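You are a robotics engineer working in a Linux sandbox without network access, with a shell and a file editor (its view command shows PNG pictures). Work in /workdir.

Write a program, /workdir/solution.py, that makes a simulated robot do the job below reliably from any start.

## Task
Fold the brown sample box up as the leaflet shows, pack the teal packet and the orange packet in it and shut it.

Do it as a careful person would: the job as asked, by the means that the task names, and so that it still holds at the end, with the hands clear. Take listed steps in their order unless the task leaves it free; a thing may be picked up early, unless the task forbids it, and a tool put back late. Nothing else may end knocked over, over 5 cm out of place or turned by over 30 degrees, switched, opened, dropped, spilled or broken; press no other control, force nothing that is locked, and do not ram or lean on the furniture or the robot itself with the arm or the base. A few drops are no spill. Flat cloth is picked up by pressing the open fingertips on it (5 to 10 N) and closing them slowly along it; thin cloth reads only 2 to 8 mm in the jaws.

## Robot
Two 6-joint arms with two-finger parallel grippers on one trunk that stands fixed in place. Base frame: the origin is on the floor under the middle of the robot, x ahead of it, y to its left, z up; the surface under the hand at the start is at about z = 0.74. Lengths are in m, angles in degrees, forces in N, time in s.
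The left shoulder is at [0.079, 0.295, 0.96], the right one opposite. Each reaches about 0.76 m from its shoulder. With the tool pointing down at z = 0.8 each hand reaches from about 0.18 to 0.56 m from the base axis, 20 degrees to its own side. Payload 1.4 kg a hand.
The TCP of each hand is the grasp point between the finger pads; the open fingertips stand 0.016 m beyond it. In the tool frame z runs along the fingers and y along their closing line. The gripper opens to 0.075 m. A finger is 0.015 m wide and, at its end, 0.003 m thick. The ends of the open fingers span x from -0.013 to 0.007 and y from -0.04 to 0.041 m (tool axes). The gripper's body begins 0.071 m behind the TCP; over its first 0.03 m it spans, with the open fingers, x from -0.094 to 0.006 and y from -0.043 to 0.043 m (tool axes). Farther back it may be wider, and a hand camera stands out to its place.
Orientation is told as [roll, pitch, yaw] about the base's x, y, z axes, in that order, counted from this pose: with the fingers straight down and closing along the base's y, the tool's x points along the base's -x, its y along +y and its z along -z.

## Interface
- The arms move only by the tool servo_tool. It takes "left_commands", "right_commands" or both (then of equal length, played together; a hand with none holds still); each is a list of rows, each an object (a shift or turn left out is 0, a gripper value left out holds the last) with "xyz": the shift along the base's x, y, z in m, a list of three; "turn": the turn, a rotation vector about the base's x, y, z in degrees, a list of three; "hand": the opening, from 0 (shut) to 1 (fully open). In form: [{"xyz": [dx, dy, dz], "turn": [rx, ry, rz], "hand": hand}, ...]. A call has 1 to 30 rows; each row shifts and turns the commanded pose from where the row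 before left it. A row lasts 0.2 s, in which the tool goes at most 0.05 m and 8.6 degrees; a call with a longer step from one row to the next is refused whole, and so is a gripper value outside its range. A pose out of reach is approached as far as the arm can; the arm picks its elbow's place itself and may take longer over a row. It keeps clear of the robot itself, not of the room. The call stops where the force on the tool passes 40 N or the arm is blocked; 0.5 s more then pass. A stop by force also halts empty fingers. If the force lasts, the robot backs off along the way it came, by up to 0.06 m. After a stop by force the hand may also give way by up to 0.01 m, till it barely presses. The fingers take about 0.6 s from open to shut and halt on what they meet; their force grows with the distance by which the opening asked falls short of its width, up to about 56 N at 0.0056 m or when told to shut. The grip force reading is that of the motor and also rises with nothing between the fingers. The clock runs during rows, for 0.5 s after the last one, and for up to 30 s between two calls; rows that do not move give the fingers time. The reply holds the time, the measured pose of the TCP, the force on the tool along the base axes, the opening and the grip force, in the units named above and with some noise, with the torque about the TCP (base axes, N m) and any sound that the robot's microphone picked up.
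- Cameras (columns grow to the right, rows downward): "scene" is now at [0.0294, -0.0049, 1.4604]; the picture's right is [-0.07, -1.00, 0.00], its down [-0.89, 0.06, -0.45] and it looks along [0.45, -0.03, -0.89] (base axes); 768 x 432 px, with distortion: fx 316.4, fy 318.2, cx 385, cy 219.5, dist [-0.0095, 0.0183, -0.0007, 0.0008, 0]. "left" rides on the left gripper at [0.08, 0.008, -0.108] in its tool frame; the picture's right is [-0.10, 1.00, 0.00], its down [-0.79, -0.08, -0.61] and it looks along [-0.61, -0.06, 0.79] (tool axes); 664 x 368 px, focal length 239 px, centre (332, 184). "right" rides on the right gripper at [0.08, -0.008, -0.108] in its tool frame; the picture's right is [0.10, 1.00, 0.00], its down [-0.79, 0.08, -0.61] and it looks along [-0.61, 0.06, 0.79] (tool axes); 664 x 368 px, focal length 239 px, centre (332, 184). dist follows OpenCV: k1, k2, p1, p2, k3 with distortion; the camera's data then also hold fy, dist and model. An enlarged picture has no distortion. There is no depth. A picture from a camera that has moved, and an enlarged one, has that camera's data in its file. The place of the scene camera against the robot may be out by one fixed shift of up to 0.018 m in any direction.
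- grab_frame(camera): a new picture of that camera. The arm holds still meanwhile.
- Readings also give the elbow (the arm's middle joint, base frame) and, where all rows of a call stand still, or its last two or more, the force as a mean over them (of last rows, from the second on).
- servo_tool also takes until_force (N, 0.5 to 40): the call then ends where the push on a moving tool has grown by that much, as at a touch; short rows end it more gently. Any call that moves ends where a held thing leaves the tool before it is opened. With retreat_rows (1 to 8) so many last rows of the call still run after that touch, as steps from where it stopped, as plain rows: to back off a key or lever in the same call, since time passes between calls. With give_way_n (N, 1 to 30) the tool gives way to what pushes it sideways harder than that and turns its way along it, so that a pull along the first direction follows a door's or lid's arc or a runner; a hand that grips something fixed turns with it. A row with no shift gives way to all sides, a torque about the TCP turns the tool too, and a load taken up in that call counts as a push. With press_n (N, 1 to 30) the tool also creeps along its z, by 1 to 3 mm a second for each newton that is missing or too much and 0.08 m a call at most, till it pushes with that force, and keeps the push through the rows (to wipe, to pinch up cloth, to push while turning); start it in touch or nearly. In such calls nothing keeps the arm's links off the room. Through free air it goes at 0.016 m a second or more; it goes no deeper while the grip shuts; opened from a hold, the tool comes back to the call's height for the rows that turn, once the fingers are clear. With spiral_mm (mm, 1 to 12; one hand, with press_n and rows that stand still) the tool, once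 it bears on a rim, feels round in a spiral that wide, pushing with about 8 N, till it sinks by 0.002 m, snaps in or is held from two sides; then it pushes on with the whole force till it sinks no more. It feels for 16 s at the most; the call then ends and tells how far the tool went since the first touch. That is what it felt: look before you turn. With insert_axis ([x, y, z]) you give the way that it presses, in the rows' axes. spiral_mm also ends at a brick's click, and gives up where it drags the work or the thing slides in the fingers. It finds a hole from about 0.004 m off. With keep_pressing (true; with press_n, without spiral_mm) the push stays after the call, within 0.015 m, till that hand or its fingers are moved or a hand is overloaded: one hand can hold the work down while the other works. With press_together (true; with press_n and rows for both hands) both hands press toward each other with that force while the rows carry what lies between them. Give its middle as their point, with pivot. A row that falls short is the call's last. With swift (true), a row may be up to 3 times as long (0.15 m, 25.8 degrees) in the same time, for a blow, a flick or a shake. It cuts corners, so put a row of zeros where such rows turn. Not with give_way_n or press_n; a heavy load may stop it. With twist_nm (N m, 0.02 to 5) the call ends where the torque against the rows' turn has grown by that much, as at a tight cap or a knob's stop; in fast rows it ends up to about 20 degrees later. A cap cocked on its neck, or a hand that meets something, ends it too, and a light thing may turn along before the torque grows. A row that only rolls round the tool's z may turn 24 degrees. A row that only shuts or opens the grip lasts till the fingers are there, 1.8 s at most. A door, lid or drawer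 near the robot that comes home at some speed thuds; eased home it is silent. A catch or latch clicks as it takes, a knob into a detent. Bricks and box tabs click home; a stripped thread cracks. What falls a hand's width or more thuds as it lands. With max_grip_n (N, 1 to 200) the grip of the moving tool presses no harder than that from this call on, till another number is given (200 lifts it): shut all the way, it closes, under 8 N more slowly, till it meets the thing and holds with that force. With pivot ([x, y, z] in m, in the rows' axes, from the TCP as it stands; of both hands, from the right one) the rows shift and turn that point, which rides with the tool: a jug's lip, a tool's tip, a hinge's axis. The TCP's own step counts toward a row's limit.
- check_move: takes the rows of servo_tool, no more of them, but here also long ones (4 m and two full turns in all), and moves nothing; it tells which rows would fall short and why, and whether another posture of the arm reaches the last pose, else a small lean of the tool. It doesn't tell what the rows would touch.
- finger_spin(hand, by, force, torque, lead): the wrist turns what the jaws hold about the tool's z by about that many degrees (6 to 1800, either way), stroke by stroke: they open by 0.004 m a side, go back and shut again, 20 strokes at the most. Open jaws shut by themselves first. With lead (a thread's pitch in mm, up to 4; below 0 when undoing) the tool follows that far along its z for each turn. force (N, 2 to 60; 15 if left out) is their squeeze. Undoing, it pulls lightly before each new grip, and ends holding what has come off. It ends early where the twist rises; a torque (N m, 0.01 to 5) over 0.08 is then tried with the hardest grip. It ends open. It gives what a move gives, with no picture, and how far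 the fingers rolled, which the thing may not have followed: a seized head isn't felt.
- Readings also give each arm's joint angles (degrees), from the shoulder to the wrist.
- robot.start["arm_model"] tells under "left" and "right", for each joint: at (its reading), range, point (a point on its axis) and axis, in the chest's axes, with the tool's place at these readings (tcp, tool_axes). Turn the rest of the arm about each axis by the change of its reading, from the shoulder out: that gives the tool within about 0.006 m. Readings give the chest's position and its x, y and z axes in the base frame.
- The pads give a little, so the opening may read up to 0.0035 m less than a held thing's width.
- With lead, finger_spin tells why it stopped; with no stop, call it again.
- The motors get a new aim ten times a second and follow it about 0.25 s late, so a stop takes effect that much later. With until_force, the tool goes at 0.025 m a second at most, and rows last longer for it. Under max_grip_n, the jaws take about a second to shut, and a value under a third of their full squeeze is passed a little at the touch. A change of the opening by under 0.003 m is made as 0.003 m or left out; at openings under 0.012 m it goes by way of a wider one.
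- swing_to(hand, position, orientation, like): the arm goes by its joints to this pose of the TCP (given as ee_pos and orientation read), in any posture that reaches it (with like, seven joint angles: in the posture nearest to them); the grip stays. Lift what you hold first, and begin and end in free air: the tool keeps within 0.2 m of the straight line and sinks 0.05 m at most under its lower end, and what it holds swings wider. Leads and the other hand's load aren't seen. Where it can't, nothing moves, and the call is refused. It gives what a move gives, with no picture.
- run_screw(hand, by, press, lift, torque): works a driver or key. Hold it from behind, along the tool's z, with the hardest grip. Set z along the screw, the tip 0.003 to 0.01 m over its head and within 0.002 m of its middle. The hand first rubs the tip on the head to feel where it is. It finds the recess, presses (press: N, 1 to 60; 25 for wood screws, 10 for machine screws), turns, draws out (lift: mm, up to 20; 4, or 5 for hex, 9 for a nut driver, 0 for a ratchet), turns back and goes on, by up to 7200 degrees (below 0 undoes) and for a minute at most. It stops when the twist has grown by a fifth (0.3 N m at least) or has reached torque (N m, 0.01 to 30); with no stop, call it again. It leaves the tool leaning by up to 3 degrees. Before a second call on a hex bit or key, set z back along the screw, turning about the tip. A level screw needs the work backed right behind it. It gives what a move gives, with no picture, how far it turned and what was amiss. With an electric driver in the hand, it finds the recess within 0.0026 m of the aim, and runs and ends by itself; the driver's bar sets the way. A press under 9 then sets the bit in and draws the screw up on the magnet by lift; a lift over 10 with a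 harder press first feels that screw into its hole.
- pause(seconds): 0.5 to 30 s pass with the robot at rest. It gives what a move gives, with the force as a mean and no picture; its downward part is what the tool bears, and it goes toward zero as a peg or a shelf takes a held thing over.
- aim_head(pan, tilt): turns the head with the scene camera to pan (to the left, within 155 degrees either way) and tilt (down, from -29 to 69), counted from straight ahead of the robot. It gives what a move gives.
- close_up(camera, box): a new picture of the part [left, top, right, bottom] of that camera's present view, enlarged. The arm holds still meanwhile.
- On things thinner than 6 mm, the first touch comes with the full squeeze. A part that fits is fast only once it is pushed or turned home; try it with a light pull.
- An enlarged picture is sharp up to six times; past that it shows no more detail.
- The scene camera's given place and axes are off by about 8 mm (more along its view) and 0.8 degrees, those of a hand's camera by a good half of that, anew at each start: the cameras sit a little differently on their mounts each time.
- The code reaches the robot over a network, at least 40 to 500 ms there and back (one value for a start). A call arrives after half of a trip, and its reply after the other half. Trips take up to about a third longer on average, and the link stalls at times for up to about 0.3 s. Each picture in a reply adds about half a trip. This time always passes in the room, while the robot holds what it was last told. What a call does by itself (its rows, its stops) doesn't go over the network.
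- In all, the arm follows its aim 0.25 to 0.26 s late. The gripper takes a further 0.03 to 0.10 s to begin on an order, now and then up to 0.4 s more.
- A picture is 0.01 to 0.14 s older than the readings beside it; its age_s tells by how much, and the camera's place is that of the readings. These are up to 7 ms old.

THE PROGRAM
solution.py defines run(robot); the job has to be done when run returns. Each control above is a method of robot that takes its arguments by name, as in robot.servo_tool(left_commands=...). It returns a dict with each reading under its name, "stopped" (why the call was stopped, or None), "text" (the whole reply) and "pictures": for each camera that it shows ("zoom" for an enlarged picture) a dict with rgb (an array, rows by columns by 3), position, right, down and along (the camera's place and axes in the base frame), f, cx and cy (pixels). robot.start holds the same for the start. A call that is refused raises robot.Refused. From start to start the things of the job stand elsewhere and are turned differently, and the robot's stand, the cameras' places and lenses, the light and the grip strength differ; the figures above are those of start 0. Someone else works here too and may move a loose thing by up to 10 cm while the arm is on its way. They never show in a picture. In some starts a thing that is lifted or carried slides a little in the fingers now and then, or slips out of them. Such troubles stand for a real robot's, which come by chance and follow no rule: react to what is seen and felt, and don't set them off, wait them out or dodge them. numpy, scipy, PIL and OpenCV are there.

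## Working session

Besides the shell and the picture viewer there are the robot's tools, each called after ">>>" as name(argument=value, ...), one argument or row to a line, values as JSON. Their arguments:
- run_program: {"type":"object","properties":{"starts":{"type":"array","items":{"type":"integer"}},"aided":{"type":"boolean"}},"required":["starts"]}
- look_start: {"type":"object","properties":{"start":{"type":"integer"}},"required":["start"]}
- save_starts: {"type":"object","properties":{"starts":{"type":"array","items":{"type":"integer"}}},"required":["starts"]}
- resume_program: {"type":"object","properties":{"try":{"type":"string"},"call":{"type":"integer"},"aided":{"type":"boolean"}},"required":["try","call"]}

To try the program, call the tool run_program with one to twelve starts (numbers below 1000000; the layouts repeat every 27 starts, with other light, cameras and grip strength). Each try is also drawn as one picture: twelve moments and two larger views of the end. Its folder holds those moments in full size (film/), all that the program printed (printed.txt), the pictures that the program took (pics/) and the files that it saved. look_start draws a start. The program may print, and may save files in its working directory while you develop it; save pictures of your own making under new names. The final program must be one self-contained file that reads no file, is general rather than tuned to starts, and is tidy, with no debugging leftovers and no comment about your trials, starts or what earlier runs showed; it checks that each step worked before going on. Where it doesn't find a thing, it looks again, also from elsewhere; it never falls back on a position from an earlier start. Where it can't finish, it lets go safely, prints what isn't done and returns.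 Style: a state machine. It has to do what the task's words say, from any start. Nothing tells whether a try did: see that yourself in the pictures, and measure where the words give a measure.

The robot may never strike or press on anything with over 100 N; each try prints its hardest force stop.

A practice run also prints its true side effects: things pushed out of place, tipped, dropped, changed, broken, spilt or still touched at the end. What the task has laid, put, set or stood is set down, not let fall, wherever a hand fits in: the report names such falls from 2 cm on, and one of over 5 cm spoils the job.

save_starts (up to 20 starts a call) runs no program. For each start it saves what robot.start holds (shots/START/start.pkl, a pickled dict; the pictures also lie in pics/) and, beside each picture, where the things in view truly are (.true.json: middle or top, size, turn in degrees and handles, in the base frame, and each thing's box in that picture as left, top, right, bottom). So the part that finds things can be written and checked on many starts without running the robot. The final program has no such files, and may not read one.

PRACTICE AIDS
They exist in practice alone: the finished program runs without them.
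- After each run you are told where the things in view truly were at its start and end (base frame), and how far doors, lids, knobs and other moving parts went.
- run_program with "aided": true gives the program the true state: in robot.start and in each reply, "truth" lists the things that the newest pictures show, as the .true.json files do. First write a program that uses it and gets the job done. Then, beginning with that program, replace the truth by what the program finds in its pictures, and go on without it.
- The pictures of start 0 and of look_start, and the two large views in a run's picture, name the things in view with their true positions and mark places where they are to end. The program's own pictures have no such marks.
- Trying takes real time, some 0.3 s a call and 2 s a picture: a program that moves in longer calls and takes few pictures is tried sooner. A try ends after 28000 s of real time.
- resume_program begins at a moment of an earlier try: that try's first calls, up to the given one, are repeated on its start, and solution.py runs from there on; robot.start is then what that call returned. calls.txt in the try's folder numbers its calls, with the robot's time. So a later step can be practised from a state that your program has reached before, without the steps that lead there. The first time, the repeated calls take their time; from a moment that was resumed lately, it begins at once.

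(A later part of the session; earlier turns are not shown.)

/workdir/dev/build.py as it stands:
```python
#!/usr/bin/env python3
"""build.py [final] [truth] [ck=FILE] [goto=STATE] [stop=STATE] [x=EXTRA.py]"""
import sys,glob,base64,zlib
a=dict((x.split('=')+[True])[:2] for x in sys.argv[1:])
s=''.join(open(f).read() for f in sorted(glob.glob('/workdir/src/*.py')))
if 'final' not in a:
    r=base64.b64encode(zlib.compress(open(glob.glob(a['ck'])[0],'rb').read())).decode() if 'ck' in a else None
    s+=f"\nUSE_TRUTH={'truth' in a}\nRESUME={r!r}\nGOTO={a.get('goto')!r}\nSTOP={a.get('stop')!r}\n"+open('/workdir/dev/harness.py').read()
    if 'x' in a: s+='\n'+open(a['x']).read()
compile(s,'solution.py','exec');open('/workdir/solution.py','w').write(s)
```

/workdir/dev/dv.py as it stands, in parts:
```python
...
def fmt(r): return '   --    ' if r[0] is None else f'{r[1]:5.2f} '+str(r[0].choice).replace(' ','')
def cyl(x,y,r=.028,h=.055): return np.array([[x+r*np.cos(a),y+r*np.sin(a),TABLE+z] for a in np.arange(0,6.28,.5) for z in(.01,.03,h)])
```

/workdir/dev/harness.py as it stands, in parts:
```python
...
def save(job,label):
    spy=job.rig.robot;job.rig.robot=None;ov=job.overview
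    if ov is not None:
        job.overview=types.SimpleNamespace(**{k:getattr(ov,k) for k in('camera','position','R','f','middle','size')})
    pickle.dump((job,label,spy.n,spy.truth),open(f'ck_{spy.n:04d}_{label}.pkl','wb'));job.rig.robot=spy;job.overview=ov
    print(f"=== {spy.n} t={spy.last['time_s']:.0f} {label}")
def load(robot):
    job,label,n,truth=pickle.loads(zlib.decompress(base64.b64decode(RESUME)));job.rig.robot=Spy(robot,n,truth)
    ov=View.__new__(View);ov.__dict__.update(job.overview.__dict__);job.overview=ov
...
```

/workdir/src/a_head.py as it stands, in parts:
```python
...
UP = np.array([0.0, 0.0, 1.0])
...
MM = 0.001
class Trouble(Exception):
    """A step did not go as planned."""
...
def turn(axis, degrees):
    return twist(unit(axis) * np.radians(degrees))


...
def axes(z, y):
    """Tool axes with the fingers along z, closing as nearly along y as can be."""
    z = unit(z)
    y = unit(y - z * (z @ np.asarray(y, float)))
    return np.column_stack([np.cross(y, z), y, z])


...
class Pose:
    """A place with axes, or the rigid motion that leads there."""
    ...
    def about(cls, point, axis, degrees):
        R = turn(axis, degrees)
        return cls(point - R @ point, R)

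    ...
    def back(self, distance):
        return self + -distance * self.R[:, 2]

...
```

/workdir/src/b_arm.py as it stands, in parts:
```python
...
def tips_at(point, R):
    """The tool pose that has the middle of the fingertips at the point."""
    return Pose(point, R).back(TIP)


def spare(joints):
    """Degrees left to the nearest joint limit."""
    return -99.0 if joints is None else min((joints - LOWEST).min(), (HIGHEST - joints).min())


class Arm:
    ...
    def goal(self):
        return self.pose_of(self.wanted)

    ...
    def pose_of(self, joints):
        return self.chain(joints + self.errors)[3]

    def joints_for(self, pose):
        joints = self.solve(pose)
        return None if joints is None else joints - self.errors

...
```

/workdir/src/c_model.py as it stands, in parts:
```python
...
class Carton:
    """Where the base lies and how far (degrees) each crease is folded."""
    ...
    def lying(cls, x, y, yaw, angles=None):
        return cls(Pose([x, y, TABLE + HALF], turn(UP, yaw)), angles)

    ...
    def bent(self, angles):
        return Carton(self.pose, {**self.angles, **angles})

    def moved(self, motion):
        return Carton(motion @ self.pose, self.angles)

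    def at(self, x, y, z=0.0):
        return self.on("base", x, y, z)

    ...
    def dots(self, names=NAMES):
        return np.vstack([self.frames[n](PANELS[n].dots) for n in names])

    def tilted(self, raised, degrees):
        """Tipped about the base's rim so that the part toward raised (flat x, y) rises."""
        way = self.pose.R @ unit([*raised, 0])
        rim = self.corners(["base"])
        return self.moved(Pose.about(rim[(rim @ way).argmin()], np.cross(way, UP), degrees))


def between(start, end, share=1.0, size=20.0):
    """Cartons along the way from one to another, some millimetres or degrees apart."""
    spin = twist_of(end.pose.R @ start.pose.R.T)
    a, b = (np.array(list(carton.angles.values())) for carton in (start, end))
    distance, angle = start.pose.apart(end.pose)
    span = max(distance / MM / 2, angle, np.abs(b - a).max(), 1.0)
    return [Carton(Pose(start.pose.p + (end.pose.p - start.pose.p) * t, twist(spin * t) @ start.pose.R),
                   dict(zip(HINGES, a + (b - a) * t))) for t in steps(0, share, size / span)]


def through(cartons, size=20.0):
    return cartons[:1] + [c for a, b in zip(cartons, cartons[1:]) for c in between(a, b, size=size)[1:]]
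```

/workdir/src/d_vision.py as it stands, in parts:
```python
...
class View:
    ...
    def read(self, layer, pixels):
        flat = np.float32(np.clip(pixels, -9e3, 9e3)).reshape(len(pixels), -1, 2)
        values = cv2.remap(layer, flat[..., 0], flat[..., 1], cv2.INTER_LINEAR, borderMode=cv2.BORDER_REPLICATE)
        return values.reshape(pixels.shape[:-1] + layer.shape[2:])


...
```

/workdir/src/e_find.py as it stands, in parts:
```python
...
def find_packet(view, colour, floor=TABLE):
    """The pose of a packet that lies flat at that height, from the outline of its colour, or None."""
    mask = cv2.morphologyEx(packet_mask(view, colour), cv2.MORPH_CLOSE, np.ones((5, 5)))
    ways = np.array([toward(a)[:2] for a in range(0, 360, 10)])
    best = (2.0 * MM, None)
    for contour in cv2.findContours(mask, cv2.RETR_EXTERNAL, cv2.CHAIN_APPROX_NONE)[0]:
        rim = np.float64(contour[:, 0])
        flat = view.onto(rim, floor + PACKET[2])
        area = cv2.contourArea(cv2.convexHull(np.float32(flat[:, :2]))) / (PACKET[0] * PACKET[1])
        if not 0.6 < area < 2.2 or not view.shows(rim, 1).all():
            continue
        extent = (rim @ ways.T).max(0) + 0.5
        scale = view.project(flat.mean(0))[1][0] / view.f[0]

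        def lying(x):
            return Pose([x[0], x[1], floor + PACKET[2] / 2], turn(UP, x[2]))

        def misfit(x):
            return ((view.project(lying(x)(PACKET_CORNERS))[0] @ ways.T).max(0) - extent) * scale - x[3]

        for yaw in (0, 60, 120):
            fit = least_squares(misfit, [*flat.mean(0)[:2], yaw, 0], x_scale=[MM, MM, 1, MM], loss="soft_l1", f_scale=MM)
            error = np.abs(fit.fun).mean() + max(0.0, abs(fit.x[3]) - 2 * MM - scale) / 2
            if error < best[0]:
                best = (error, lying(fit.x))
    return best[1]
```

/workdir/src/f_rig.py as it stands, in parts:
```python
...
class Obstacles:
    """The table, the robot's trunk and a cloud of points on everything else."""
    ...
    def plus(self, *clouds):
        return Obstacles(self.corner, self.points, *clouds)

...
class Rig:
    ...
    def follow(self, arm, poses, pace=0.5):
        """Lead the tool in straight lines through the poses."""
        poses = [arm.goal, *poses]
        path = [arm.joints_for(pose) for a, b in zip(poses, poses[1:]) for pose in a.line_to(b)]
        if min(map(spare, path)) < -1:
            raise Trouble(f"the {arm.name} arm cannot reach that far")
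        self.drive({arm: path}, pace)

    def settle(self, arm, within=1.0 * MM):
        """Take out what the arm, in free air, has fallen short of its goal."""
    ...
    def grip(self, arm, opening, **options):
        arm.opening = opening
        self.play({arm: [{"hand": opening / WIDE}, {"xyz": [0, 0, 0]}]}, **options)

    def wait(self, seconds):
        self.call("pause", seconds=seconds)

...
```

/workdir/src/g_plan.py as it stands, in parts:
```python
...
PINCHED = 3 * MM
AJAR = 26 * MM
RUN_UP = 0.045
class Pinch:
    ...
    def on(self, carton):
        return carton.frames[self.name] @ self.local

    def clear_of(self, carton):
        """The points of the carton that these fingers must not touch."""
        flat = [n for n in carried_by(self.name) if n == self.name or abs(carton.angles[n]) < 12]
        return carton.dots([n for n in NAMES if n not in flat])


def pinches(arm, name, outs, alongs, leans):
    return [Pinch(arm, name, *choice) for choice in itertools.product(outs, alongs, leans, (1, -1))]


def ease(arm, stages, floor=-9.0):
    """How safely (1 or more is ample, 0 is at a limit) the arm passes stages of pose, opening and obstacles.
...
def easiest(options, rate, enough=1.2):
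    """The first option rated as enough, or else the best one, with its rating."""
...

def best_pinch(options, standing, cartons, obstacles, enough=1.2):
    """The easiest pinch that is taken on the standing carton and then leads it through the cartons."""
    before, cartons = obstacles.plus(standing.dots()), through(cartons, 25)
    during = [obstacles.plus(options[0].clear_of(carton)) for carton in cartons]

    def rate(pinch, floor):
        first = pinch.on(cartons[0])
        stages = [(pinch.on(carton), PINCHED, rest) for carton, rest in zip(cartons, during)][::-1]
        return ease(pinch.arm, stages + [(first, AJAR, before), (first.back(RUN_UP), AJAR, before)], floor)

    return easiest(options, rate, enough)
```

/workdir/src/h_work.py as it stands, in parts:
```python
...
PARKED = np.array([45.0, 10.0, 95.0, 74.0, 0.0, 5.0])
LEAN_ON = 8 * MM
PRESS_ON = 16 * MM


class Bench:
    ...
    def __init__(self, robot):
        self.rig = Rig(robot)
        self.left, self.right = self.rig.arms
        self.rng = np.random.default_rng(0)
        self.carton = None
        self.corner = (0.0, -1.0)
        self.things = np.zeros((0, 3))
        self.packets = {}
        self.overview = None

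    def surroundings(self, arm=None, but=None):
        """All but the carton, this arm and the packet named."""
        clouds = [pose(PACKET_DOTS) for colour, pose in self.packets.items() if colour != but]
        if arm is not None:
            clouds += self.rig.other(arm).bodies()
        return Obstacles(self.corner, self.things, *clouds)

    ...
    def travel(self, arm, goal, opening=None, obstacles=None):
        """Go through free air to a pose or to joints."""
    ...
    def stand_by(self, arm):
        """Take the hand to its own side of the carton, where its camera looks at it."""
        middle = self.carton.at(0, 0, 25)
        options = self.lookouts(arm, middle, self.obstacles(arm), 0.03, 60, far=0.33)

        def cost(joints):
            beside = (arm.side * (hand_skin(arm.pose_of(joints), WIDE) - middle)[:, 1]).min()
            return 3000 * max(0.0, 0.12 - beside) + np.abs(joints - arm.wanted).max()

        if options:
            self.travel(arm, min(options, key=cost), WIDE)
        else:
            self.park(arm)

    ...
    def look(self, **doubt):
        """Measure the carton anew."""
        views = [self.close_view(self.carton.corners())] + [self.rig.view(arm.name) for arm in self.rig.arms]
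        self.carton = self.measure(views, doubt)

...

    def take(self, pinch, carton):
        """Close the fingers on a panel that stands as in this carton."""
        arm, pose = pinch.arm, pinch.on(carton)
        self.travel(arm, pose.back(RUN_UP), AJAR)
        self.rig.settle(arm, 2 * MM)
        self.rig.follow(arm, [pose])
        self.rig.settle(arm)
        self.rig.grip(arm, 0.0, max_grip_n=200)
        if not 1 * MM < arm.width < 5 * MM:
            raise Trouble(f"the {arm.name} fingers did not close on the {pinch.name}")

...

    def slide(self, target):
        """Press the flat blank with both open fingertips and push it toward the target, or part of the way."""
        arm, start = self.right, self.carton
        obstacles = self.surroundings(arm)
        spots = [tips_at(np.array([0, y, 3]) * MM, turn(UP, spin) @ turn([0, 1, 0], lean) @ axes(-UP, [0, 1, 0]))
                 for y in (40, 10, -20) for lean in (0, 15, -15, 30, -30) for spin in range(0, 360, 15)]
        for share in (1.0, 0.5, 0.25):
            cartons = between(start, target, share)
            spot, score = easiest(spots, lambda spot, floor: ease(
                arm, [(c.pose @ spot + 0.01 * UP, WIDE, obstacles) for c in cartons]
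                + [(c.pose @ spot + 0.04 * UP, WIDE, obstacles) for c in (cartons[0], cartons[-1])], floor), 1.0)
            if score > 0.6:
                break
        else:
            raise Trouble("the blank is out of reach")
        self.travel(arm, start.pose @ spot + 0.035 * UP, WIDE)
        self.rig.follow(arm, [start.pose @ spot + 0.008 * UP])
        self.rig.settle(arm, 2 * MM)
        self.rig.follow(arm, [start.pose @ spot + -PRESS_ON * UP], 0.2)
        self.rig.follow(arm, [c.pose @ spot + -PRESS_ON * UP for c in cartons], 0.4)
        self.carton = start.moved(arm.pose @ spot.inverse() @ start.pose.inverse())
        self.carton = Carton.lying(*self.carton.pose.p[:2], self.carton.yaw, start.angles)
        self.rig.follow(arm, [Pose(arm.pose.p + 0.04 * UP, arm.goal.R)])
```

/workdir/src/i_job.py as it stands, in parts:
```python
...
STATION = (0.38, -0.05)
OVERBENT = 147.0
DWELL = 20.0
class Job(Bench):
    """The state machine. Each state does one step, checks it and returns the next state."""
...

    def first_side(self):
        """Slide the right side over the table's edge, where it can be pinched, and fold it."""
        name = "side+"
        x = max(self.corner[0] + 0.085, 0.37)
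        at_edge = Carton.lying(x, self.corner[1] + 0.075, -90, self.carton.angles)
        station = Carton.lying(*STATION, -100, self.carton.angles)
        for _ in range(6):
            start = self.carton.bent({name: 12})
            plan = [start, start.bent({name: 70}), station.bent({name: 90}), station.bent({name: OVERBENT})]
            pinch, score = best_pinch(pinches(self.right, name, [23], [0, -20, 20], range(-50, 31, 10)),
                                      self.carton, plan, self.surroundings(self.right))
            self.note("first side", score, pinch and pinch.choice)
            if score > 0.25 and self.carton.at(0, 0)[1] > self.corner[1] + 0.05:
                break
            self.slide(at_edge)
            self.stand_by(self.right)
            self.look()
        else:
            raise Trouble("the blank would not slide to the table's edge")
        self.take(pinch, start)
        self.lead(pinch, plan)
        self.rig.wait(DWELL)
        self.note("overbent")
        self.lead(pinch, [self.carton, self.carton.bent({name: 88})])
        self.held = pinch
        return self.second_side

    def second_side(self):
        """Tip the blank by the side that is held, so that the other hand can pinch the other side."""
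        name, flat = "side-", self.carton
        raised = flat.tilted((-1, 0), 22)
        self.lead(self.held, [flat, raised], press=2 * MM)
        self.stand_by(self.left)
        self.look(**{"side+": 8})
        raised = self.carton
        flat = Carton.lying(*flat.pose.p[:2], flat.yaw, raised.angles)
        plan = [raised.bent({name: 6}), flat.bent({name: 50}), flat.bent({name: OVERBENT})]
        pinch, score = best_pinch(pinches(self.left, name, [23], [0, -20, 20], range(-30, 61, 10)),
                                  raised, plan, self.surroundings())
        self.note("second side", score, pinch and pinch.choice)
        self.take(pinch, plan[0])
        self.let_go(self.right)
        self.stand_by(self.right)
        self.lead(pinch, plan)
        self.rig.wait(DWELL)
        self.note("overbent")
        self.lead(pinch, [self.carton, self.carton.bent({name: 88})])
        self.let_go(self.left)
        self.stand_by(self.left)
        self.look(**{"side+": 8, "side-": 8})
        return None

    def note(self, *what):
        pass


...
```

```bash
cd /workdir; wc -l src/*; python - <<'E'
s=open('/workdir/src/g_plan.py').read()
s=s.replace('''    def clear_of(self, carton):''','''    def entry(self, standing, first):
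        """The pose for the first carton, shifted so that the panel, as it stands, lies midway between the fingers."""
        pose = self.on(first)
        return pose + pose.R[:, 1] * (pose.R[:, 1] @ (self.on(standing).p - pose.p))

    def clear_of(self, carton):''')
s=s.replace("first = pinch.on(cartons[0])","first = pinch.entry(standing, cartons[0])")
open('/workdir/src/g_plan.py','w').write(s)
s=open('/workdir/src/h_work.py').read()
s=s.replace('''        """Close the fingers on a panel that stands as in this carton."""
        arm, pose = pinch.arm, pinch.on(carton)''','''        """Close the fingers on a panel, which brings it to stand as in this carton."""
        arm, pose = pinch.arm, pinch.entry(self.carton, carton)''')
i=s.index('    def slide(')
s=s[:i]+'''    def slide(self, shift):
        """Press the flat blank with the shut fingertips and push it along the table."""
        arm, obstacles = self.right, self.surroundings(self.right)
        spots = [tips_at(self.carton.at(-20, y, 1.5), turn(UP, spin) @ turn([0, 1, 0], lean) @ axes(-UP, [0, 1, 0]))
                 for y in (30, 0, -30) for lean in (0, 15, -15, 30, -30) for spin in range(0, 360, 30)]
        spot, score = easiest(spots, lambda spot, floor: ease(
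            arm, [(spot + part * shift + z * UP, 0.0, obstacles) for part in (0, 1) for z in (0.01, 0.04)], floor))
        if score < 0.3:
            raise Trouble("the blank is out of reach")
        self.travel(arm, spot + 0.03 * UP, 0.0)
        self.rig.settle(arm, 3 * MM)
        self.rig.follow(arm, [spot + -PRESS_ON * UP], 0.3)
        self.rig.follow(arm, [spot + SLIP * shift + -PRESS_ON * UP], 0.3)
        self.carton = self.carton.moved(Pose(shift))
        self.rig.follow(arm, [Pose(arm.pose.p + 0.04 * UP, arm.goal.R)])
'''
s=s.replace("PRESS_ON = 16 * MM\n","PRESS_ON = 14 * MM\nSLIP = 1.1\n")
open('/workdir/src/h_work.py','w').write(s)
s=open('/workdir/src/i_job.py').read()
i=s.index('    def first_side(');j=s.index('        self.take(pinch, start)')
s=s[:i]+'''    def edge_pinch(self, name, carton):
        """The pinch and the plan that fold a side which overhangs the table's edge, and their rating."""
        start = carton.bent({name: 12})
        station = Carton.lying(*STATION, -100 if name == "side+" else 80, carton.angles)
        plan = [start, start.bent({name: 45}), station.bent({name: 90}), station.bent({name: OVERBENT})]
        options = pinches(self.right, name, [23], [0, -20, 20, -35, 35], range(-50, 31, 10))
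        return *best_pinch(options, carton, plan, self.surroundings(self.right), 0.9), plan

    def first_side(self):
        """Slide the side that faces right over the table's edge, where it can be pinched, and fold it."""
        name = "side+" if self.carton.yaw < 0 else "side-"
        for _ in range(6):
            pinch, score, plan = self.edge_pinch(name, self.carton)
            self.note("first side", score, pinch and pinch.choice)
            if score > 0.6:
                break
            x, y, _ = self.carton.pose.p
            shifts = [np.array([max(self.corner[0] + 0.08, 0.38) - x, self.corner[1] + inside * MM - y, 0])
                      for inside in range(90, 45, -5)]
            shift, score = easiest(shifts, lambda s, _: self.edge_pinch(name, self.carton.moved(Pose(s)))[1], 0.7)
            self.note("shift", shift, score)
            if score < 0.3:
                raise Trouble("no way to pinch the first side")
            self.slide(shift - [0, 6 * MM, 0])
            self.stand_by(self.right)
            self.look()
        else:
            raise Trouble("the blank would not slide to the table's edge")
'''+s[j:].replace("self.take(pinch, start)","self.take(pinch, plan[0])")
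open('/workdir/src/i_job.py','w').write(s)
E
cat > /tmp/x3.py <<'E'
exec(open('/workdir/dev/dv.py').read())
exec(open('/workdir/src/h_work.py').read());exec(open('/workdir/src/i_job.py').read())
class R_: start=st0
j=Job(R_);j.left.joints=PARKED;j.left.pose=j.left.pose_of(PARKED)
for ey in(-.128,-.228,-.328):
  j.corner=(.25,ey)
  for yaw in(-123,-110,-90,-75,-61,58,84):
    t=time.time()
    r=[j.edge_pinch('side+' if yaw<0 else 'side-',Carton.lying(.38,ey+i*MM,yaw)) for i in range(90,45,-5)]
    print(ey,yaw,np.array([x[1] for x in r]).round(1),r[-2][0] and r[-2][0].choice,round(time.time()-t,1))
E
OMP_NUM_THREADS=1 python /tmp/x3.py
```

```text
   98 src/a_head.py
  170 src/b_arm.py
  134 src/c_model.py
  254 src/d_vision.py
  110 src/e_find.py
  222 src/f_rig.py
   76 src/g_plan.py
  132 src/h_work.py
  120 src/i_job.py
 1316 total
-0.128 -123 [-1. -1. -1. -1. -1. -1. -1. -1. -1.] None 0.2
-0.128 -110 [-1. -1. -1. -1. -1. -1. -1. -1. -1.] None 0.2
-0.128 -90 [-0.5 -0.5 -0.5 -0.5 -0.4 -0.4 -0.4 -0.4 -0.3] (23, 0, -30, 1) 0.2
-0.128 -75 [-0.1  0.   0.   0.   0.1  0.2  0.5  0.5  0.5] (23, 35, -40, 1) 0.2
-0.128 -61 [0.5 0.5 0.5 0.5 0.5 0.5 0.5 0.5 0.5] (23, 35, -40, 1) 0.4
-0.128 58 [-1. -1. -1. -1. -1. -1. -1. -1. -1.] None 0.2
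-0.128 84 [-1.  -1.  -1.  -1.  -1.  -1.  -1.  -1.  -0.9] None 0.2
-0.228 -123 [-1. -1. -1. -1. -1. -1. -1. -1. -1.] None 0.2
-0.228 -110 [-1.  -1.  -1.  -1.  -1.  -1.  -1.  -1.  -0.9] None 0.2
-0.228 -90 [-0.2 -0.   0.   0.   0.1  0.1  0.1  0.1  0.1] (23, 20, -40, 1) 0.3
-0.228 -75 [0.5 0.5 0.5 0.5 0.5 0.5 0.5 0.5 0.5] (23, 35, -40, 1) 0.4
-0.228 -61 [ 0.5  0.4  0.2  0.1  0.   0.   0.  -0.1 -0.1] (23, 35, -50, 1) 0.4
-0.228 58 [-1. -1. -1. -1. -1. -1. -1. -1. -1.] None 0.2
-0.228 84 [-0.2 -0.2 -0.2 -0.2 -0.2 -0.2 -0.2 -0.2 -0.2] (23, 20, -30, 1) 0.3
-0.328 -123 [-1. -1. -1. -1. -1. -1. -1. -1. -1.] None 0.3
-0.328 -110 [-0.4 -0.4 -0.4 -0.4 -0.   0.   0.   0.   0. ] (23, -35, -40, 1) 0.5
-0.328 -90 [-0.1  0.1  0.1  0.1  0.1  0.1  0.1  0.1  0.1] (23, 20, -40, 1) 0.4
-0.328 -75 [ 0.1  0.  -0.  -0.1 -0.1 -0.1 -0.1 -0.1 -0.1] (23, 35, -50, 1) 0.3
-0.328 -61 [-1. -1. -1. -1. -1. -1. -1. -1. -1.] None 0.2
-0.328 58 [-1. -1. -1. -1. -1. -1. -1. -1. -1.] None 0.3
-0.328 84 [0.  0.1 0.1 0.1 0.1 0.1 0.1 0.1 0.1] (23, 0, -40, 1) 0.4
```

```bash
cd /workdir; cat > /tmp/x3.py <<'E'
exec(open('/workdir/dev/dv.py').read())
for ey in(-.128,-.228,-.328):
  for x in(.34,.40):
    row=[]
    for yaw in(-123,-110,-96,-80,-61):
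        ob=Obstacles((.25,ey));best=(-9,)
        for a0 in(12,22):
          for ins in(70,55):
            c=Carton.lying(x,ey+ins*MM,yaw)
            p,sc=best_pinch(pinches(Rt,'side+',[23],[0,-35,35],range(-70,31,10)),c,[c.bent({'side+':a0}),c.bent({'side+':100})],ob,9)
            if p and sc>best[0]: best=(round(sc,1),a0,ins,p.choice[1:],Rt.joints_for(p.on(c.bent({'side+':a0}))).round(0)[2:5].astype(int).tolist())
        row.append(str(best).replace(' ','').replace('np.float64','').ljust(40))
    print(ey,x,*row)
E
OMP_NUM_THREADS=1 python /tmp/x3.py
```

```text
-0.128 0.34 ((1.3),22,55,(0,30,1),[128,12,71])       ((1.6),12,55,(-35,20,1),[100,53,75])     ((1.8),12,55,(35,10,1),[109,50,74])      ((1.6),12,55,(35,-10,1),[107,46,75])     ((1.3),22,55,(0,-30,1),[108,20,71])     
-0.128 0.4 ((1.4),12,70,(-35,10,1),[136,-70,71])    ((1.4),12,55,(0,20,1),[95,48,77])        ((1.6),12,70,(-35,-20,1),[128,-73,67])   ((1.5),12,70,(-35,-30,1),[118,-60,71])   ((1.3),22,55,(0,-30,1),[89,30,71])      
-0.228 0.34 ((1.6),12,70,(-35,20,1),[104,61,71])     ((1.8),12,55,(-35,0,1),[107,50,74])      ((1.6),12,55,(0,-10,1),[105,57,72])      ((1.4),12,55,(0,-30,1),[107,46,77])      ((1.3),22,70,(0,-30,1),[89,61,66])      
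-0.228 0.4 ((1.5),12,70,(0,20,1),[103,51,75])       ((1.5),12,55,(35,0,1),[116,34,76])       ((1.6),12,55,(35,-10,1),[102,54,74])     ((1.3),22,55,(-35,-30,1),[103,13,71])    ((1.2),22,55,(35,-40,1),[89,55,71])     
-0.328 0.34 ((0.5),22,70,(-35,10,1),[102,60,59])     ((1.1),22,70,(-35,0,1),[96,63,60])       ((1.5),12,55,(-35,-30,1),[98,55,76])     ((1.3),22,70,(-35,-30,1),[90,59,67])     ((0.5),22,70,(0,-50,1),[90,66,71])      
-0.328 0.4 ((1.6),12,70,(-35,0,1),[97,51,75])       ((1.5),12,70,(0,-10,1),[97,57,74])       ((1.3),22,55,(-35,-30,1),[105,18,71])    ((1.3),22,70,(-35,-30,1),[76,58,69])     ((0.5),22,70,(0,-50,1),[76,62,74])      
```

```bash
cd /workdir; python - <<'E'
s=open('/workdir/src/g_plan.py').read()
i=s.index('def best_pinch(')
s=s[:i]+'''def best_pinch(options, cartons, obstacles, standing=None, enough=1.2):
    """The easiest pinch that leads the carton through these states, after being taken on the standing one."""
    cartons = through(cartons, 9)
    checked = [*cartons[-1:0:-3], cartons[0]]
    during = [obstacles.plus(options[0].clear_of(carton)) for carton in checked]
    before = standing and obstacles.plus(standing.dots())

    def rate(pinch, floor):
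        score = 2.0
        for carton in checked + cartons:
            score = min(score, spare(pinch.arm.joints_for(pinch.on(carton))) / 8)
            if score <= floor:
                return score
        stages = [(pinch.on(carton), PINCHED, rest) for carton, rest in zip(checked, during)]
        if standing:
            entry = pinch.entry(standing, cartons[0])
            stages += [(entry.back(way), AJAR, before) for way in (0, RUN_UP / 2, RUN_UP)]
        return min(score, ease(pinch.arm, stages, floor))

    return easiest(options, rate, enough)
'''
open('/workdir/src/g_plan.py','w').write(s)
E
cat > /tmp/x2.py <<'E'
exec(open('/workdir/dev/dv.py').read())
ob=Obstacles((.15,-.33),cyl(.45,.21),cyl(.5,.21),cyl(.55,.16),cyl(.4,.26))
for x in(.33,.39):
  for y in(-.04,-.09):
    for yaw in(-115,-100,-85,-70):
        row=[]
        c=Carton.lying(x,y,yaw,{'side+':55})
        row.append(fmt(best_pinch(pinches(Rt,'side+',[23],[0],range(-60,61,10)),[c,c.bent({'side+':147})],ob,c,9)).ljust(22))
        for t in(15,25):
            c=Carton.lying(x,y,yaw,{'side+':88});p=c.tilted((-1,0),t)
            for end in(100,147):
                l=best_pinch(pinches(L,'side-',[23],[-25,0,25],range(-60,61,10)),[p.bent({'side-':8}),c.bent({'side-':50}),c.bent({'side-':end})],ob,p,9)
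                row+=[fmt(l).ljust(22)]
        print(x,y,yaw,*row)
E
time OMP_NUM_THREADS=1 python /tmp/x2.py
```

```text
0.33 -0.04 -115    --                   1.10 (23,-25,40,-1)   -0.43 (23,25,20,-1)     2.00 (23,-25,0,-1)    -0.43 (23,25,20,-1)   
0.33 -0.04 -100 -0.90 (23,0,-20,-1)     1.53 (23,0,30,-1)     -0.43 (23,25,40,-1)     2.00 (23,-25,0,-1)    -0.43 (23,25,40,-1)   
0.33 -0.04 -85  0.80 (23,0,-20,1)      1.32 (23,-25,-10,-1)     --                   2.00 (23,-25,0,-1)    -0.97 (23,25,30,1)    
0.33 -0.04 -70  1.24 (23,0,-10,1)      1.58 (23,25,0,-1)        --                   2.00 (23,-25,-20,-1)     --                 
0.33 -0.09 -115    --                   2.00 (23,-25,0,-1)    -0.43 (23,-25,40,-1)    2.00 (23,-25,0,-1)    -0.43 (23,-25,40,-1)  
0.33 -0.09 -100 -0.50 (23,0,-20,1)      2.00 (23,25,0,-1)        --                   2.00 (23,-25,0,-1)    -0.46 (23,0,40,-1)    
0.33 -0.09 -85  1.07 (23,0,-10,1)      2.00 (23,-25,0,-1)       --                   2.00 (23,-25,0,-1)       --                 
0.33 -0.09 -70  1.39 (23,0,0,1)        1.99 (23,25,-10,-1)      --                   2.00 (23,-25,-20,-1)     --                 
0.39 -0.04 -115    --                  -0.24 (23,25,40,-1)    -0.43 (23,0,20,-1)      2.00 (23,-25,20,-1)   -0.43 (23,-25,30,-1)  
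0.39 -0.04 -100  0.03 (23,0,-40,1)      0.27 (23,-25,40,-1)   -0.43 (23,0,40,-1)      2.00 (23,-25,0,-1)    -0.43 (23,0,40,-1)    
0.39 -0.04 -85  0.75 (23,0,-30,1)      1.25 (23,-25,20,-1)      --                   2.00 (23,-25,0,-1)       --                 
0.39 -0.04 -70  1.23 (23,0,-10,1)      1.42 (23,-25,0,-1)       --                   2.00 (23,-25,0,-1)       --                 
0.39 -0.09 -115 -0.32 (23,0,-40,1)      1.34 (23,0,30,-1)     -0.43 (23,-25,30,-1)    2.00 (23,-25,20,-1)   -0.43 (23,-25,30,-1)  
0.39 -0.09 -100  0.75 (23,0,-30,1)      1.61 (23,-25,30,-1)   -0.43 (23,-25,40,-1)    2.00 (23,-25,0,-1)    -0.43 (23,-25,40,-1)  
0.39 -0.09 -85  1.05 (23,0,-20,1)      1.94 (23,0,20,-1)        --                   2.00 (23,-25,0,-1)       --                 
0.39 -0.09 -70  1.24 (23,0,-10,1)      2.00 (23,-25,0,-1)       --                   2.00 (23,-25,0,-1)       --                 
real	0m2.219s
user	0m2.145s
sys	0m0.050s
```

```bash
cd /workdir; python - <<'E'
s=open('/workdir/src/h_work.py').read()
i=s.index('    def take(');j=s.index('    def slide(')
s=s[:i]+'''    def grasp(self, options, plan, least=0.2, obstacles=None):
        """Have one of these pinches on the carton, fit to lead it through the plan; keeps a grip that will do."""
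        arm, obstacles = options[0].arm, obstacles or self.surroundings(options[0].arm)
        held = self.held.get(arm)
        if held and held.name == options[0].name and best_pinch([held], plan, obstacles)[1] > max(least, 0.6):
            return held
        self.let_go(arm)
        pinch, score = best_pinch(options, plan, obstacles, self.carton)
        self.note("grasp", arm.name, options[0].name, round(score, 2), pinch and pinch.choice)
        if score < least:
            raise Trouble(f"the {arm.name} hand has no good grip on the {options[0].name}")
        pose = pinch.entry(self.carton, plan[0])
        self.travel(arm, pose.back(RUN_UP), AJAR)
        self.rig.settle(arm, 2 * MM)
        self.rig.follow(arm, [pose])
        self.rig.settle(arm)
        self.held[arm] = pinch
        self.rig.grip(arm, 0.0, max_grip_n=200)
        if not 1 * MM < arm.width < 5 * MM:
            raise Trouble(f"the {arm.name} fingers did not close on the {pinch.name}")
        self.carton = plan[0]
        return pinch

    def lead(self, arm, *cartons, press=LEAN_ON, pace=0.6):
        """Bring the carton by the pinched panel through these states, leaning on the table."""
        states = through([self.carton, *cartons], 8)
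        self.rig.follow(arm, [self.held[arm].on(carton) + -press * UP for carton in states], pace)
        self.carton = states[-1]

    def let_go(self, arm):
        if arm in self.held:
            self.rig.grip(arm, AJAR)
            del self.held[arm]
            self.rig.follow(arm, [Pose(arm.pose.p, arm.goal.R).back(RUN_UP)])

'''+s[j:]
s=s.replace("        self.overview = None\n","        self.held = {}\n        self.overview = None\n")
s=s.replace('''        middle = self.carton.at(0, 0, 25)
''','''        self.let_go(arm)
        middle = self.carton.at(0, 0, 25)
''')
open('/workdir/src/h_work.py','w').write(s)
s=open('/workdir/src/i_job.py').read()
i=s.index('    def edge_pinch(');j=s.index('    def note(')
s=s[:i]+'''    def edge_plan(self, name, carton):
        """The pinches and the plan for raising a side that overhangs the table's edge, and their rating."""
        inward = carton.moved(Pose([0, 0.03, 0]))
        options, best = pinches(self.right, name, [23], [0, -20, 20, -35, 35], range(-60, 31, 10)), (None, -1.0)
        for first in (12, 22):
            plan = [carton.bent({name: first}), carton.bent({name: 50}), inward.bent({name: 100})]
            score = best_pinch(options, plan, self.surroundings(self.right), carton, 0.9)[1]
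            best = max(best, (plan, score), key=lambda pair: pair[1])
        return options, *best

    def first_side(self):
        """Slide the side that faces right over the table's edge, where it can be pinched, and raise it."""
        name = "side+" if self.carton.yaw < 0 else "side-"
        for _ in range(6):
            options, plan, score = self.edge_plan(name, self.carton)
            if score > 0.7:
                break
            x, y, _ = self.carton.pose.p
            shifts = [np.array([np.clip(x, 0.39, 0.42) - x, self.corner[1] + inside * MM - y, 0])
                      for inside in range(85, 45, -5)]
            shift, score = easiest(shifts, lambda s, _: self.edge_plan(name, self.carton.moved(Pose(s)))[2], 0.9)
            self.note("shift", shift, score)
            if score < 0.3:
                raise Trouble("no way to pinch the first side")
            self.slide(shift - [0, 6 * MM, 0])
            self.stand_by(self.right)
            self.look()
        else:
            raise Trouble("the blank would not slide to the table's edge")
        self.grasp(options, plan)
        self.lead(self.right, *plan[1:])
        self.lead(self.right, self.carton.bent({name: 60}))
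        return self.crease_first

    def carry(self, arm, name, x, y, yaw):
        """Bring the carton by a side wall to that place, with as many grips as it takes."""
        options = pinches(arm, name, [23], [0, -25, 25], [0, -15, 15, -30, 30, -45, 45])
        for _ in range(4):
            for share in (1.0, 0.7, 0.4):
                plan = between(self.carton, Carton.lying(x, y, yaw, self.carton.angles), share)
                if best_pinch(options, plan, self.surroundings(arm), self.carton, 0.6)[1] >= 0.6:
                    break
            self.grasp(options, plan)
            self.lead(arm, *plan[1:], press=2 * MM)
            if share == 1.0:
                return
        raise Trouble("the carton could not be brought into place")

    def crease(self, arm, name, options, angle, dwell=DWELL, rest=86):
        bent = self.carton.bent({name: angle})
        self.grasp(options, [self.carton, bent], -0.3)
        self.lead(arm, bent)
        while dwell > 0:
            self.rig.wait(min(dwell, 30))
            dwell -= 30
        self.note("overbent")
        self.lead(arm, bent.bent({name: rest}))

    def crease_first(self):
        name = "side+"
        self.carry(self.right, name, *STATION, -80)
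        self.crease(self.right, name, pinches(self.right, name, [23], [0], range(-60, 31, 10)), 135, 60)
        return self.second_side

    def second_side(self):
        """Tip the blank by the side that is held, so that the other hand can pinch the other side."""
        name, flat = "side-", self.carton
        self.lead(self.right, flat.tilted((-1, 0), 24), press=2 * MM)
        self.stand_by(self.left)
        self.look(**{"side+": 8})
        flat = Carton.lying(*flat.pose.p[:2], flat.yaw, self.carton.angles)
        plan = [self.carton.bent({name: 6}), flat.bent({name: 50}), flat.bent({name: 100})]
        self.grasp(pinches(self.left, name, [23], [0, -20, 20], range(-30, 61, 10)), plan, obstacles=self.surroundings())
        self.stand_by(self.right)
        self.lead(self.left, *plan[1:])
        self.lead(self.left, self.carton.bent({name: 60}))
        self.carry(self.left, name, *STATION, -105)
        self.crease(self.left, name, pinches(self.left, name, [23, 28], [0], range(-30, 61, 10)), 138, 20)
        self.stand_by(self.left)
        self.look(**{"side+": 8, "side-": 8})
        return None

'''+s[j:]
open('/workdir/src/i_job.py','w').write(s)
s=open('/workdir/dev/harness.py').read()
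s=s.replace("job.overview=ov\n    return job,label","job.overview=ov\n    fresh=Job(robot)\n    for k,v in fresh.__dict__.items(): job.__dict__.setdefault(k,v)\n    return job,label")
open('/workdir/dev/harness.py','w').write(s)
E
ls runs/024_start0/*.pkl | head -3; sed -n '46,50p' runs/024_start0/calls.txt; dev/build.py truth ck=runs/024_start0/ck_0048*
```

```text
runs/024_start0/ck_0006_calibrate.pkl
runs/024_start0/ck_0048_first_side.pkl
runs/024_start0/obs_0057.pkl
46 120.4 s servo_tool
47 122.7 s grab_frame
48 123.2 s close_up
49 128.1 s servo_tool
50 129.3 s servo_tool
```

>>> resume_program(
  try="024_start0",
  call=48,
  aided=true,
)

```text
start 0: the program ran to its end; ended at 281 s after 52 calls; force stops 0; side effects: sample box right side is still touched; picture: runs/025_start0/film.png
truly, at the start (base frame, m): brown sample box middle [0.386, -0.034, 0.741], turned -114.0 degrees; teal packet middle [0.317, 0.179, 0.749], turned -1.0 degrees; brown sample box inside top [0.388, -0.035, 0.743], turned -114.0 degrees; orange packet middle [0.532, 0.175, 0.749], turned -48.0 degrees; brown sample box right side middle [0.348, -0.122, 0.741], turned to -0.0 degrees (shut 90.0, open 0.0); brown sample box right front ear middle [0.268, -0.086, 0.741], turned to -0.0 degrees (shut 90.0, open 0.0); spool of white cord middle [0.45, 0.31, 0.763], turned 180.0 degrees; brown sample box front wall middle [0.308, 0.0, 0.741], turned to -0.0 degrees (shut 90.0, open 0.0); brown sample box wall top middle [0.283, 0.011, 0.741], turned to -0.0 degrees (shut 90.0, open 0.0); brown sample box right back ear middle [0.426, -0.156, 0.741], turned to 0.0 degrees (shut 90.0, open 0.0); brown sample box inner wall middle [0.258, 0.022, 0.741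], turned to 0.0 degrees (shut 90.0, open 0.0); brown sample box left front ear middle [0.345, 0.088, 0.741], turned to -0.0 degrees (shut 90.0, open 0.0); brown sample box back wall middle [0.465, -0.069, 0.741], turned to -0.0 degrees (shut 90.0, open 0.0); brown sample box left side middle [0.425, 0.053, 0.741], turned to -0.0 degrees (shut 90.0, open 0.0); brown sample box left back ear middle [0.503, 0.019, 0.741], turned to 0.0 degrees (shut 90.0, open 0.0); brown sample box right lid wing middle [0.507, -0.18, 0.741], turned to 0.0 degrees (shut 90.0, open 0.0)
truly, at the end (base frame, m): brown sample box middle [0.386, -0.045, 0.742], turned -80.0 degrees; teal packet middle [0.317, 0.179, 0.749], turned -1.0 degrees; brown sample box inside top [0.388, -0.045, 0.743], turned -80.0 degrees; orange packet middle [0.532, 0.175, 0.749], turned -48.0 degrees; brown sample box right side middle [0.401, -0.127, 0.763], turned to 62.0 degrees (shut 90.0, open 0.0); brown sample box right front ear middle [0.315, -0.143, 0.763], turned to -1.3 degrees (shut 90.0, open 0.0); brown sample box right back ear middle [0.485, -0.112, 0.762], turned to -1.2 degrees (shut 90.0, open 0.0); brown sample box front wall middle [0.302, -0.061, 0.742], turned to 0.6 degrees (shut 90.0, open 0.0); brown sample box back wall middle [0.47, -0.03, 0.741], turned to 0.1 degrees (shut 90.0, open 0.0); brown sample box wall top middle [0.275, -0.066, 0.742], turned to -0.0 degrees (shut 90.0, open 0.0); brown sample box inner wall middle [0.248, -0.071, 0.743], turned to 0.0 degrees (shut 90.0, open 0.0); brown sample box left side middle [0.369, 0.049, 0.742], turned to 0.8 degrees (shut 90.0, open 0.0); brown sample box right lid wing middle [0.567, -0.098, 0.742], turned to 0.0 degrees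 (shut 90.0, open 0.0); brown sample box left front ear middle [0.283, 0.033, 0.743], turned to 0.8 degrees (shut 90.0, open 0.0); brown sample box left back ear middle [0.452, 0.064, 0.742], turned to 0.4 degrees (shut 90.0, open 0.0); brown sample box lid middle [0.549, -0.015, 0.742], turned to 0.1 degrees (shut 90.0, open 0.0)
truly, parts that move: brown sample box right side turns from 90 (shut) to 0 (open) degrees: -0 at the start, -0 to 135.3 on the way, 62 at the end; brown sample box right front ear turns from 90 (shut) to 0 (open) degrees: -0 at the start, -1.3 to -0 on the way, -1.3 at the end; brown sample box front wall turns from 90 (shut) to 0 (open) degrees: -0 at the start, -0 to 0.6 on the way, 0.6 at the end; brown sample box wall top turns from 90 (shut) to 0 (open) degrees: -0 at the start, -0 to -0 on the way, -0 at the end; brown sample box right back ear turns from 90 (shut) to 0 (open) degrees: 0 at the start, -1.2 to 0.2 on the way, -1.2 at the end; brown sample box inner wall turns from 90 (shut) to 0 (open) degrees: 0 at the start, 0 to 0 on the way, 0 at the end; brown sample box left front ear turns from 90 (shut) to 0 (open) degrees: -0 at the start, -0 to 0.8 on the way, 0.8 at the end; brown sample box back wall turns from 90 (shut) to 0 (open) degrees: -0 at the start, -0.5 to 0.2 on the way, 0.1 at the end
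 [48 t=123] shift [ 0.006 -0.061  0.   ] 1.2249082627248322 | T (0.386,-0.034,0.741) yaw -114.0 tilt 0.0 
 [60] look: expected (0.390,-0.102,0.741) yaw -114.1 tilt 0.0  
        truth    (0.392,-0.074,0.741) yaw -114.7 tilt 0.0 
 [60 t=144] shift [ 0.    -0.022  0.   ] 1.1517819922821155 | T (0.392,-0.074,0.741) yaw -114.7 tilt 0.0 
 [70] look: expected (0.392,-0.102,0.741) yaw -114.7 tilt 0.0  
        truth    (0.396,-0.084,0.741) yaw -114.8 tilt 0.0 
 [70 t=161] grasp right side+ 1.11 (23, -35, 0, 1) | T (0.396,-0.084,0.741) yaw -114.8 tilt 0.0 
=== 80 t=184 crease_first
 [83 t=190] grasp right side+ 1.48 (23, 0, -30, 1) | T (0.387,-0.048,0.741) yaw -82.0 tilt 0.0 s+=50 s-=1
 [94 t=269] overbent | T (0.387,-0.041,0.741) yaw -78.6 tilt 0.0 s+=135 fe+=-1 be+=-1 s-=1 fe-=1
=== 95 t=273 second_side
 [100] look: expected (0.381,-0.056,0.771) yaw -80.0 tilt 24.0 s+=86 
        truth    (0.386,-0.045,0.741) yaw -79.6 tilt 0.0 s+=62 fe+=-1 be+=-1 s-=1 fe-=1
 [100 t=280] grasp left side- -1.0 None | T (0.386,-0.045,0.741) yaw -79.6 tilt 0.0 s+=62 fe+=-1 be+=-1 s-=1 fe-=1
Traceback (most recent call last):
  File "solution.py", line 1468, in run
    state=state()
  File "solution.py", line 1353, in second_side
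    self.grasp(pinches(self.left, name, [23], [0, -20, 20], range(-30, 61, 10)), plan, obstacles=self.surroundings())
    ~~~~~~~~~~^^^^^^^^^^^^^^^^^^^^^^^^^^^^^^^^^^^^^^^^^^^^^^^^^^^^^^^^^^^^^^^^^^^^^^^^^^^^^^^^^^^^^^^^^^^^^^^^^^^^^^^
  File "solution.py", line 1181, in grasp
    raise Trouble(f"the {arm.name} hand has no good grip on the {options[0].name}")
sol.Trouble: the left hand has no good grip on the side-
     l err [-2.9 -0.8  1.3] [0.2 0.4 0.1] w 0.0749 F [0.8, 0.7, 2.6]
     r err [4.4 1.  2.7] [-0.1 -0.8 -0. ] w 0.0021 F [0.8, 1.2, 3.9]
```

```bash
cd /workdir; cat > dev/x.py <<'E'
def exp(self):
    arm=self.right;name='side+'
    def rest(tag):
        self.rig.grip(arm,0.04);self.rig.wait(1);self.note(tag,'released');self.rig.wait(10);self.note(tag,'10 s')
        self.rig.grip(arm,0.0)
    rest('86')
    for a in(70,60,50,40,30):
        self.lead(arm,self.carton.bent({name:a}),press=2*MM);self.note('tool at',a)
    self.lead(arm,self.carton.bent({name:65}),press=2*MM);rest('65')
    self.lead(arm,self.carton.bent({name:140}));self.note('bent');self.lead(arm,self.carton.bent({name:80}));rest('quick 140')
Job.exp=exp
E
dev/build.py truth ck=runs/025_start0/ck_0095* goto=exp x=dev/x.py; sed -n '1,3p;47,50p;94,96p' runs/025_start0/calls.txt
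```

```text
1 1.6 s swing_to
2 3.5 s swing_to
3 4.9 s aim_head
47 122.7 s grab_frame
48 123.2 s close_up
49 128.6 s servo_tool
50 129.6 s servo_tool
94 269.2 s pause
95 272.8 s servo_tool
96 275.2 s servo_tool
```

>>> resume_program(
  try="025_start0",
  call=95,
  aided=true,
)

```text
start 0: the program ran to its end; ended at 340 s after 20 calls; force stops 0; side effects: sample box right side is still touched; picture: runs/026_start0/film.png
truly, at the start (base frame, m): brown sample box middle [0.386, -0.034, 0.741], turned -114.0 degrees; teal packet middle [0.317, 0.179, 0.749], turned -1.0 degrees; brown sample box inside top [0.388, -0.035, 0.743], turned -114.0 degrees; orange packet middle [0.532, 0.175, 0.749], turned -48.0 degrees; brown sample box right side middle [0.348, -0.122, 0.741], turned to -0.0 degrees (shut 90.0, open 0.0); brown sample box right front ear middle [0.268, -0.086, 0.741], turned to -0.0 degrees (shut 90.0, open 0.0); spool of white cord middle [0.45, 0.31, 0.763], turned 180.0 degrees; brown sample box front wall middle [0.308, 0.0, 0.741], turned to -0.0 degrees (shut 90.0, open 0.0); brown sample box wall top middle [0.283, 0.011, 0.741], turned to -0.0 degrees (shut 90.0, open 0.0); brown sample box right back ear middle [0.426, -0.156, 0.741], turned to 0.0 degrees (shut 90.0, open 0.0); brown sample box inner wall middle [0.258, 0.022, 0.741], turned to 0.0 degrees (shut 90.0, open 0.0); brown sample box left front ear middle [0.345, 0.088, 0.741], turned to -0.0 degrees (shut 90.0, open 0.0); brown sample box back wall middle [0.465, -0.069, 0.741], turned to -0.0 degrees (shut 90.0, open 0.0); brown sample box left side middle [0.425, 0.053, 0.741], turned to -0.0 degrees (shut 90.0, open 0.0); brown sample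 box left back ear middle [0.503, 0.019, 0.741], turned to 0.0 degrees (shut 90.0, open 0.0); brown sample box right lid wing middle [0.507, -0.18, 0.741], turned to 0.0 degrees (shut 90.0, open 0.0)
truly, at the end (base frame, m): brown sample box middle [0.392, -0.045, 0.742], turned -79.0 degrees; teal packet middle [0.317, 0.179, 0.749], turned -1.0 degrees; brown sample box inside top [0.394, -0.044, 0.743], turned -79.0 degrees; orange packet middle [0.532, 0.175, 0.749], turned -48.0 degrees; brown sample box right side middle [0.406, -0.119, 0.765], turned to 79.8 degrees (shut 90.0, open 0.0); brown sample box right front ear middle [0.321, -0.136, 0.765], turned to -1.2 degrees (shut 90.0, open 0.0); brown sample box right back ear middle [0.49, -0.104, 0.765], turned to -1.3 degrees (shut 90.0, open 0.0); brown sample box front wall middle [0.308, -0.061, 0.742], turned to 0.9 degrees (shut 90.0, open 0.0); brown sample box wall top middle [0.281, -0.066, 0.742], turned to -0.0 degrees (shut 90.0, open 0.0); brown sample box back wall middle [0.477, -0.029, 0.742], turned to -0.0 degrees (shut 90.0, open 0.0); brown sample box inner wall middle [0.254, -0.071, 0.743], turned to 0.0 degrees (shut 90.0, open 0.0); brown sample box left side middle [0.375, 0.049, 0.742], turned to 0.7 degrees (shut 90.0, open 0.0); brown sample box right lid wing middle [0.574, -0.097, 0.742], turned to 1.1 degrees (shut 90.0, open 0.0); brown sample box left front ear middle [0.289, 0.033, 0.742], turned to 0.8 degrees (shut 90.0, open 0.0); brown sample box lid middle [0.556, -0.014, 0.742], turned to 0.1 degrees (shut 90.0, open 0.0); brown sample box left back ear middle [0.458, 0.065, 0.742], turned to 0.6 degrees (shut 90.0, open 0.0)
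truly, parts that move: brown sample box right side turns from 90 (shut) to 0 (open) degrees: -0 at the start, -0 to 139.5 on the way, 79.8 at the end; brown sample box right front ear turns from 90 (shut) to 0 (open) degrees: -0 at the start, -4.3 to -0 on the way, -1.2 at the end; brown sample box front wall turns from 90 (shut) to 0 (open) degrees: -0 at the start, -0 to 1 on the way, 0.9 at the end; brown sample box wall top turns from 90 (shut) to 0 (open) degrees: -0 at the start, -0 to -0 on the way, -0 at the end; brown sample box right back ear turns from 90 (shut) to 0 (open) degrees: 0 at the start, -4.3 to 0.2 on the way, -1.3 at the end; brown sample box inner wall turns from 90 (shut) to 0 (open) degrees: 0 at the start, 0 to 0 on the way, 0 at the end; brown sample box left front ear turns from 90 (shut) to 0 (open) degrees: -0 at the start, -0 to 0.9 on the way, 0.8 at the end; brown sample box back wall turns from 90 (shut) to 0 (open) degrees: -0 at the start, -0.7 to 3.1 on the way, -0 at the end
 [97 t=276] 86 released | T (0.387,-0.047,0.741) yaw -79.1 tilt 0.0 s+=81 fe+=-1 be+=-1 s-=1 fe-=1
 [98 t=287] 86 10 s | T (0.387,-0.047,0.741) yaw -79.1 tilt 0.0 s+=81 fe+=-1 be+=-1 s-=1 fe-=1
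 [100 t=290] tool at 70 | T (0.387,-0.046,0.741) yaw -79.6 tilt 0.0 s+=70 fe+=-1 be+=-1 s-=1 fe-=1
 [101 t=292] tool at 60 | T (0.388,-0.045,0.742) yaw -79.6 tilt 0.7 s+=60 fe+=-1 be+=-1 s-=1 fe-=1
 [102 t=293] tool at 50 | T (0.388,-0.045,0.742) yaw -79.4 tilt 0.6 s+=50 fe+=-1 be+=-1 s-=1 fe-=1
 [103 t=295] tool at 40 | T (0.388,-0.044,0.748) yaw -79.6 tilt 4.1 s+=44 fe+=-1 be+=-1 s-=1 fe-=1 b=2
 [104 t=296] tool at 30 | T (0.390,-0.045,0.756) yaw -79.3 tilt 10.4 s+=40 fe+=-1 be+=-1 s-=1 fe-=1 b=3 l=1 w+=1
 [107 t=302] 65 released | T (0.391,-0.044,0.741) yaw -79.7 tilt 0.0 s+=64 fe+=-1 be+=-1 fe-=1 w+=1
 [108 t=313] 65 10 s | T (0.391,-0.044,0.741) yaw -79.7 tilt 0.0 s+=64 fe+=-1 be+=-1 fe-=1 w+=1
 [110 t=320] bent | T (0.392,-0.042,0.741) yaw -79.2 tilt 0.0 s+=140 fe+=-4 be+=-4 fe-=1 w+=1
 [113 t=327] quick 140 released | T (0.392,-0.043,0.741) yaw -79.6 tilt 0.0 s+=80 fe+=-1 be+=-1 fe-=1 f=1 w+=1
 [114 t=338] quick 140 10 s | T (0.392,-0.043,0.741) yaw -79.6 tilt 0.0 s+=80 fe+=-1 be+=-1 fe-=1 f=1 w+=1
=== 115 t=339 end
```

```bash
cd /workdir; python - <<'E'
s=open('/workdir/src/c_model.py').read()
i=s.index('    def tilted(');j=s.index('\n\ndef between(')
s=s[:i]+'''    def pitched(self, y, degrees):
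        """Tipped about the line across the blank at y (mm); above 0 the front rises."""
        return self.moved(Pose.about(self.at(0, y), -self.pose.R[:, 0], degrees))

    def laid(self):
        return Carton.lying(*self.pose.p[:2], self.yaw, self.angles)
'''+s[j:]
open('/workdir/src/c_model.py','w').write(s)
s=open('/workdir/src/i_job.py').read()
s=s.replace("range(-60, 31, 10)), 135, 60)","range(-60, 31, 10)), 147, 20)")
s=s.replace("flat.tilted((-1, 0), 24), press=2 * MM)","flat.pitched(262, 8), press=0)")
s=s.replace('''        flat = Carton.lying(*flat.pose.p[:2], flat.yaw, self.carton.angles)
        plan = [self.carton.bent({name: 6}), flat''','''        flat = self.carton.laid()
        plan = [self.carton.bent({name: 16}), flat''')
s=s.replace("range(-30, 61, 10)), 138, 20)","range(-30, 61, 10)), 140, 30)")
open('/workdir/src/i_job.py','w').write(s)
E
dev/build.py truth ck=runs/025_start0/ck_0080*; cat > p.sh <<'E'
#!/bin/bash
cd /workdir; cat $(ls -d runs/*/ | tail -1)printed.txt
E
chmod +x p.sh
```

```text
(no output)
```

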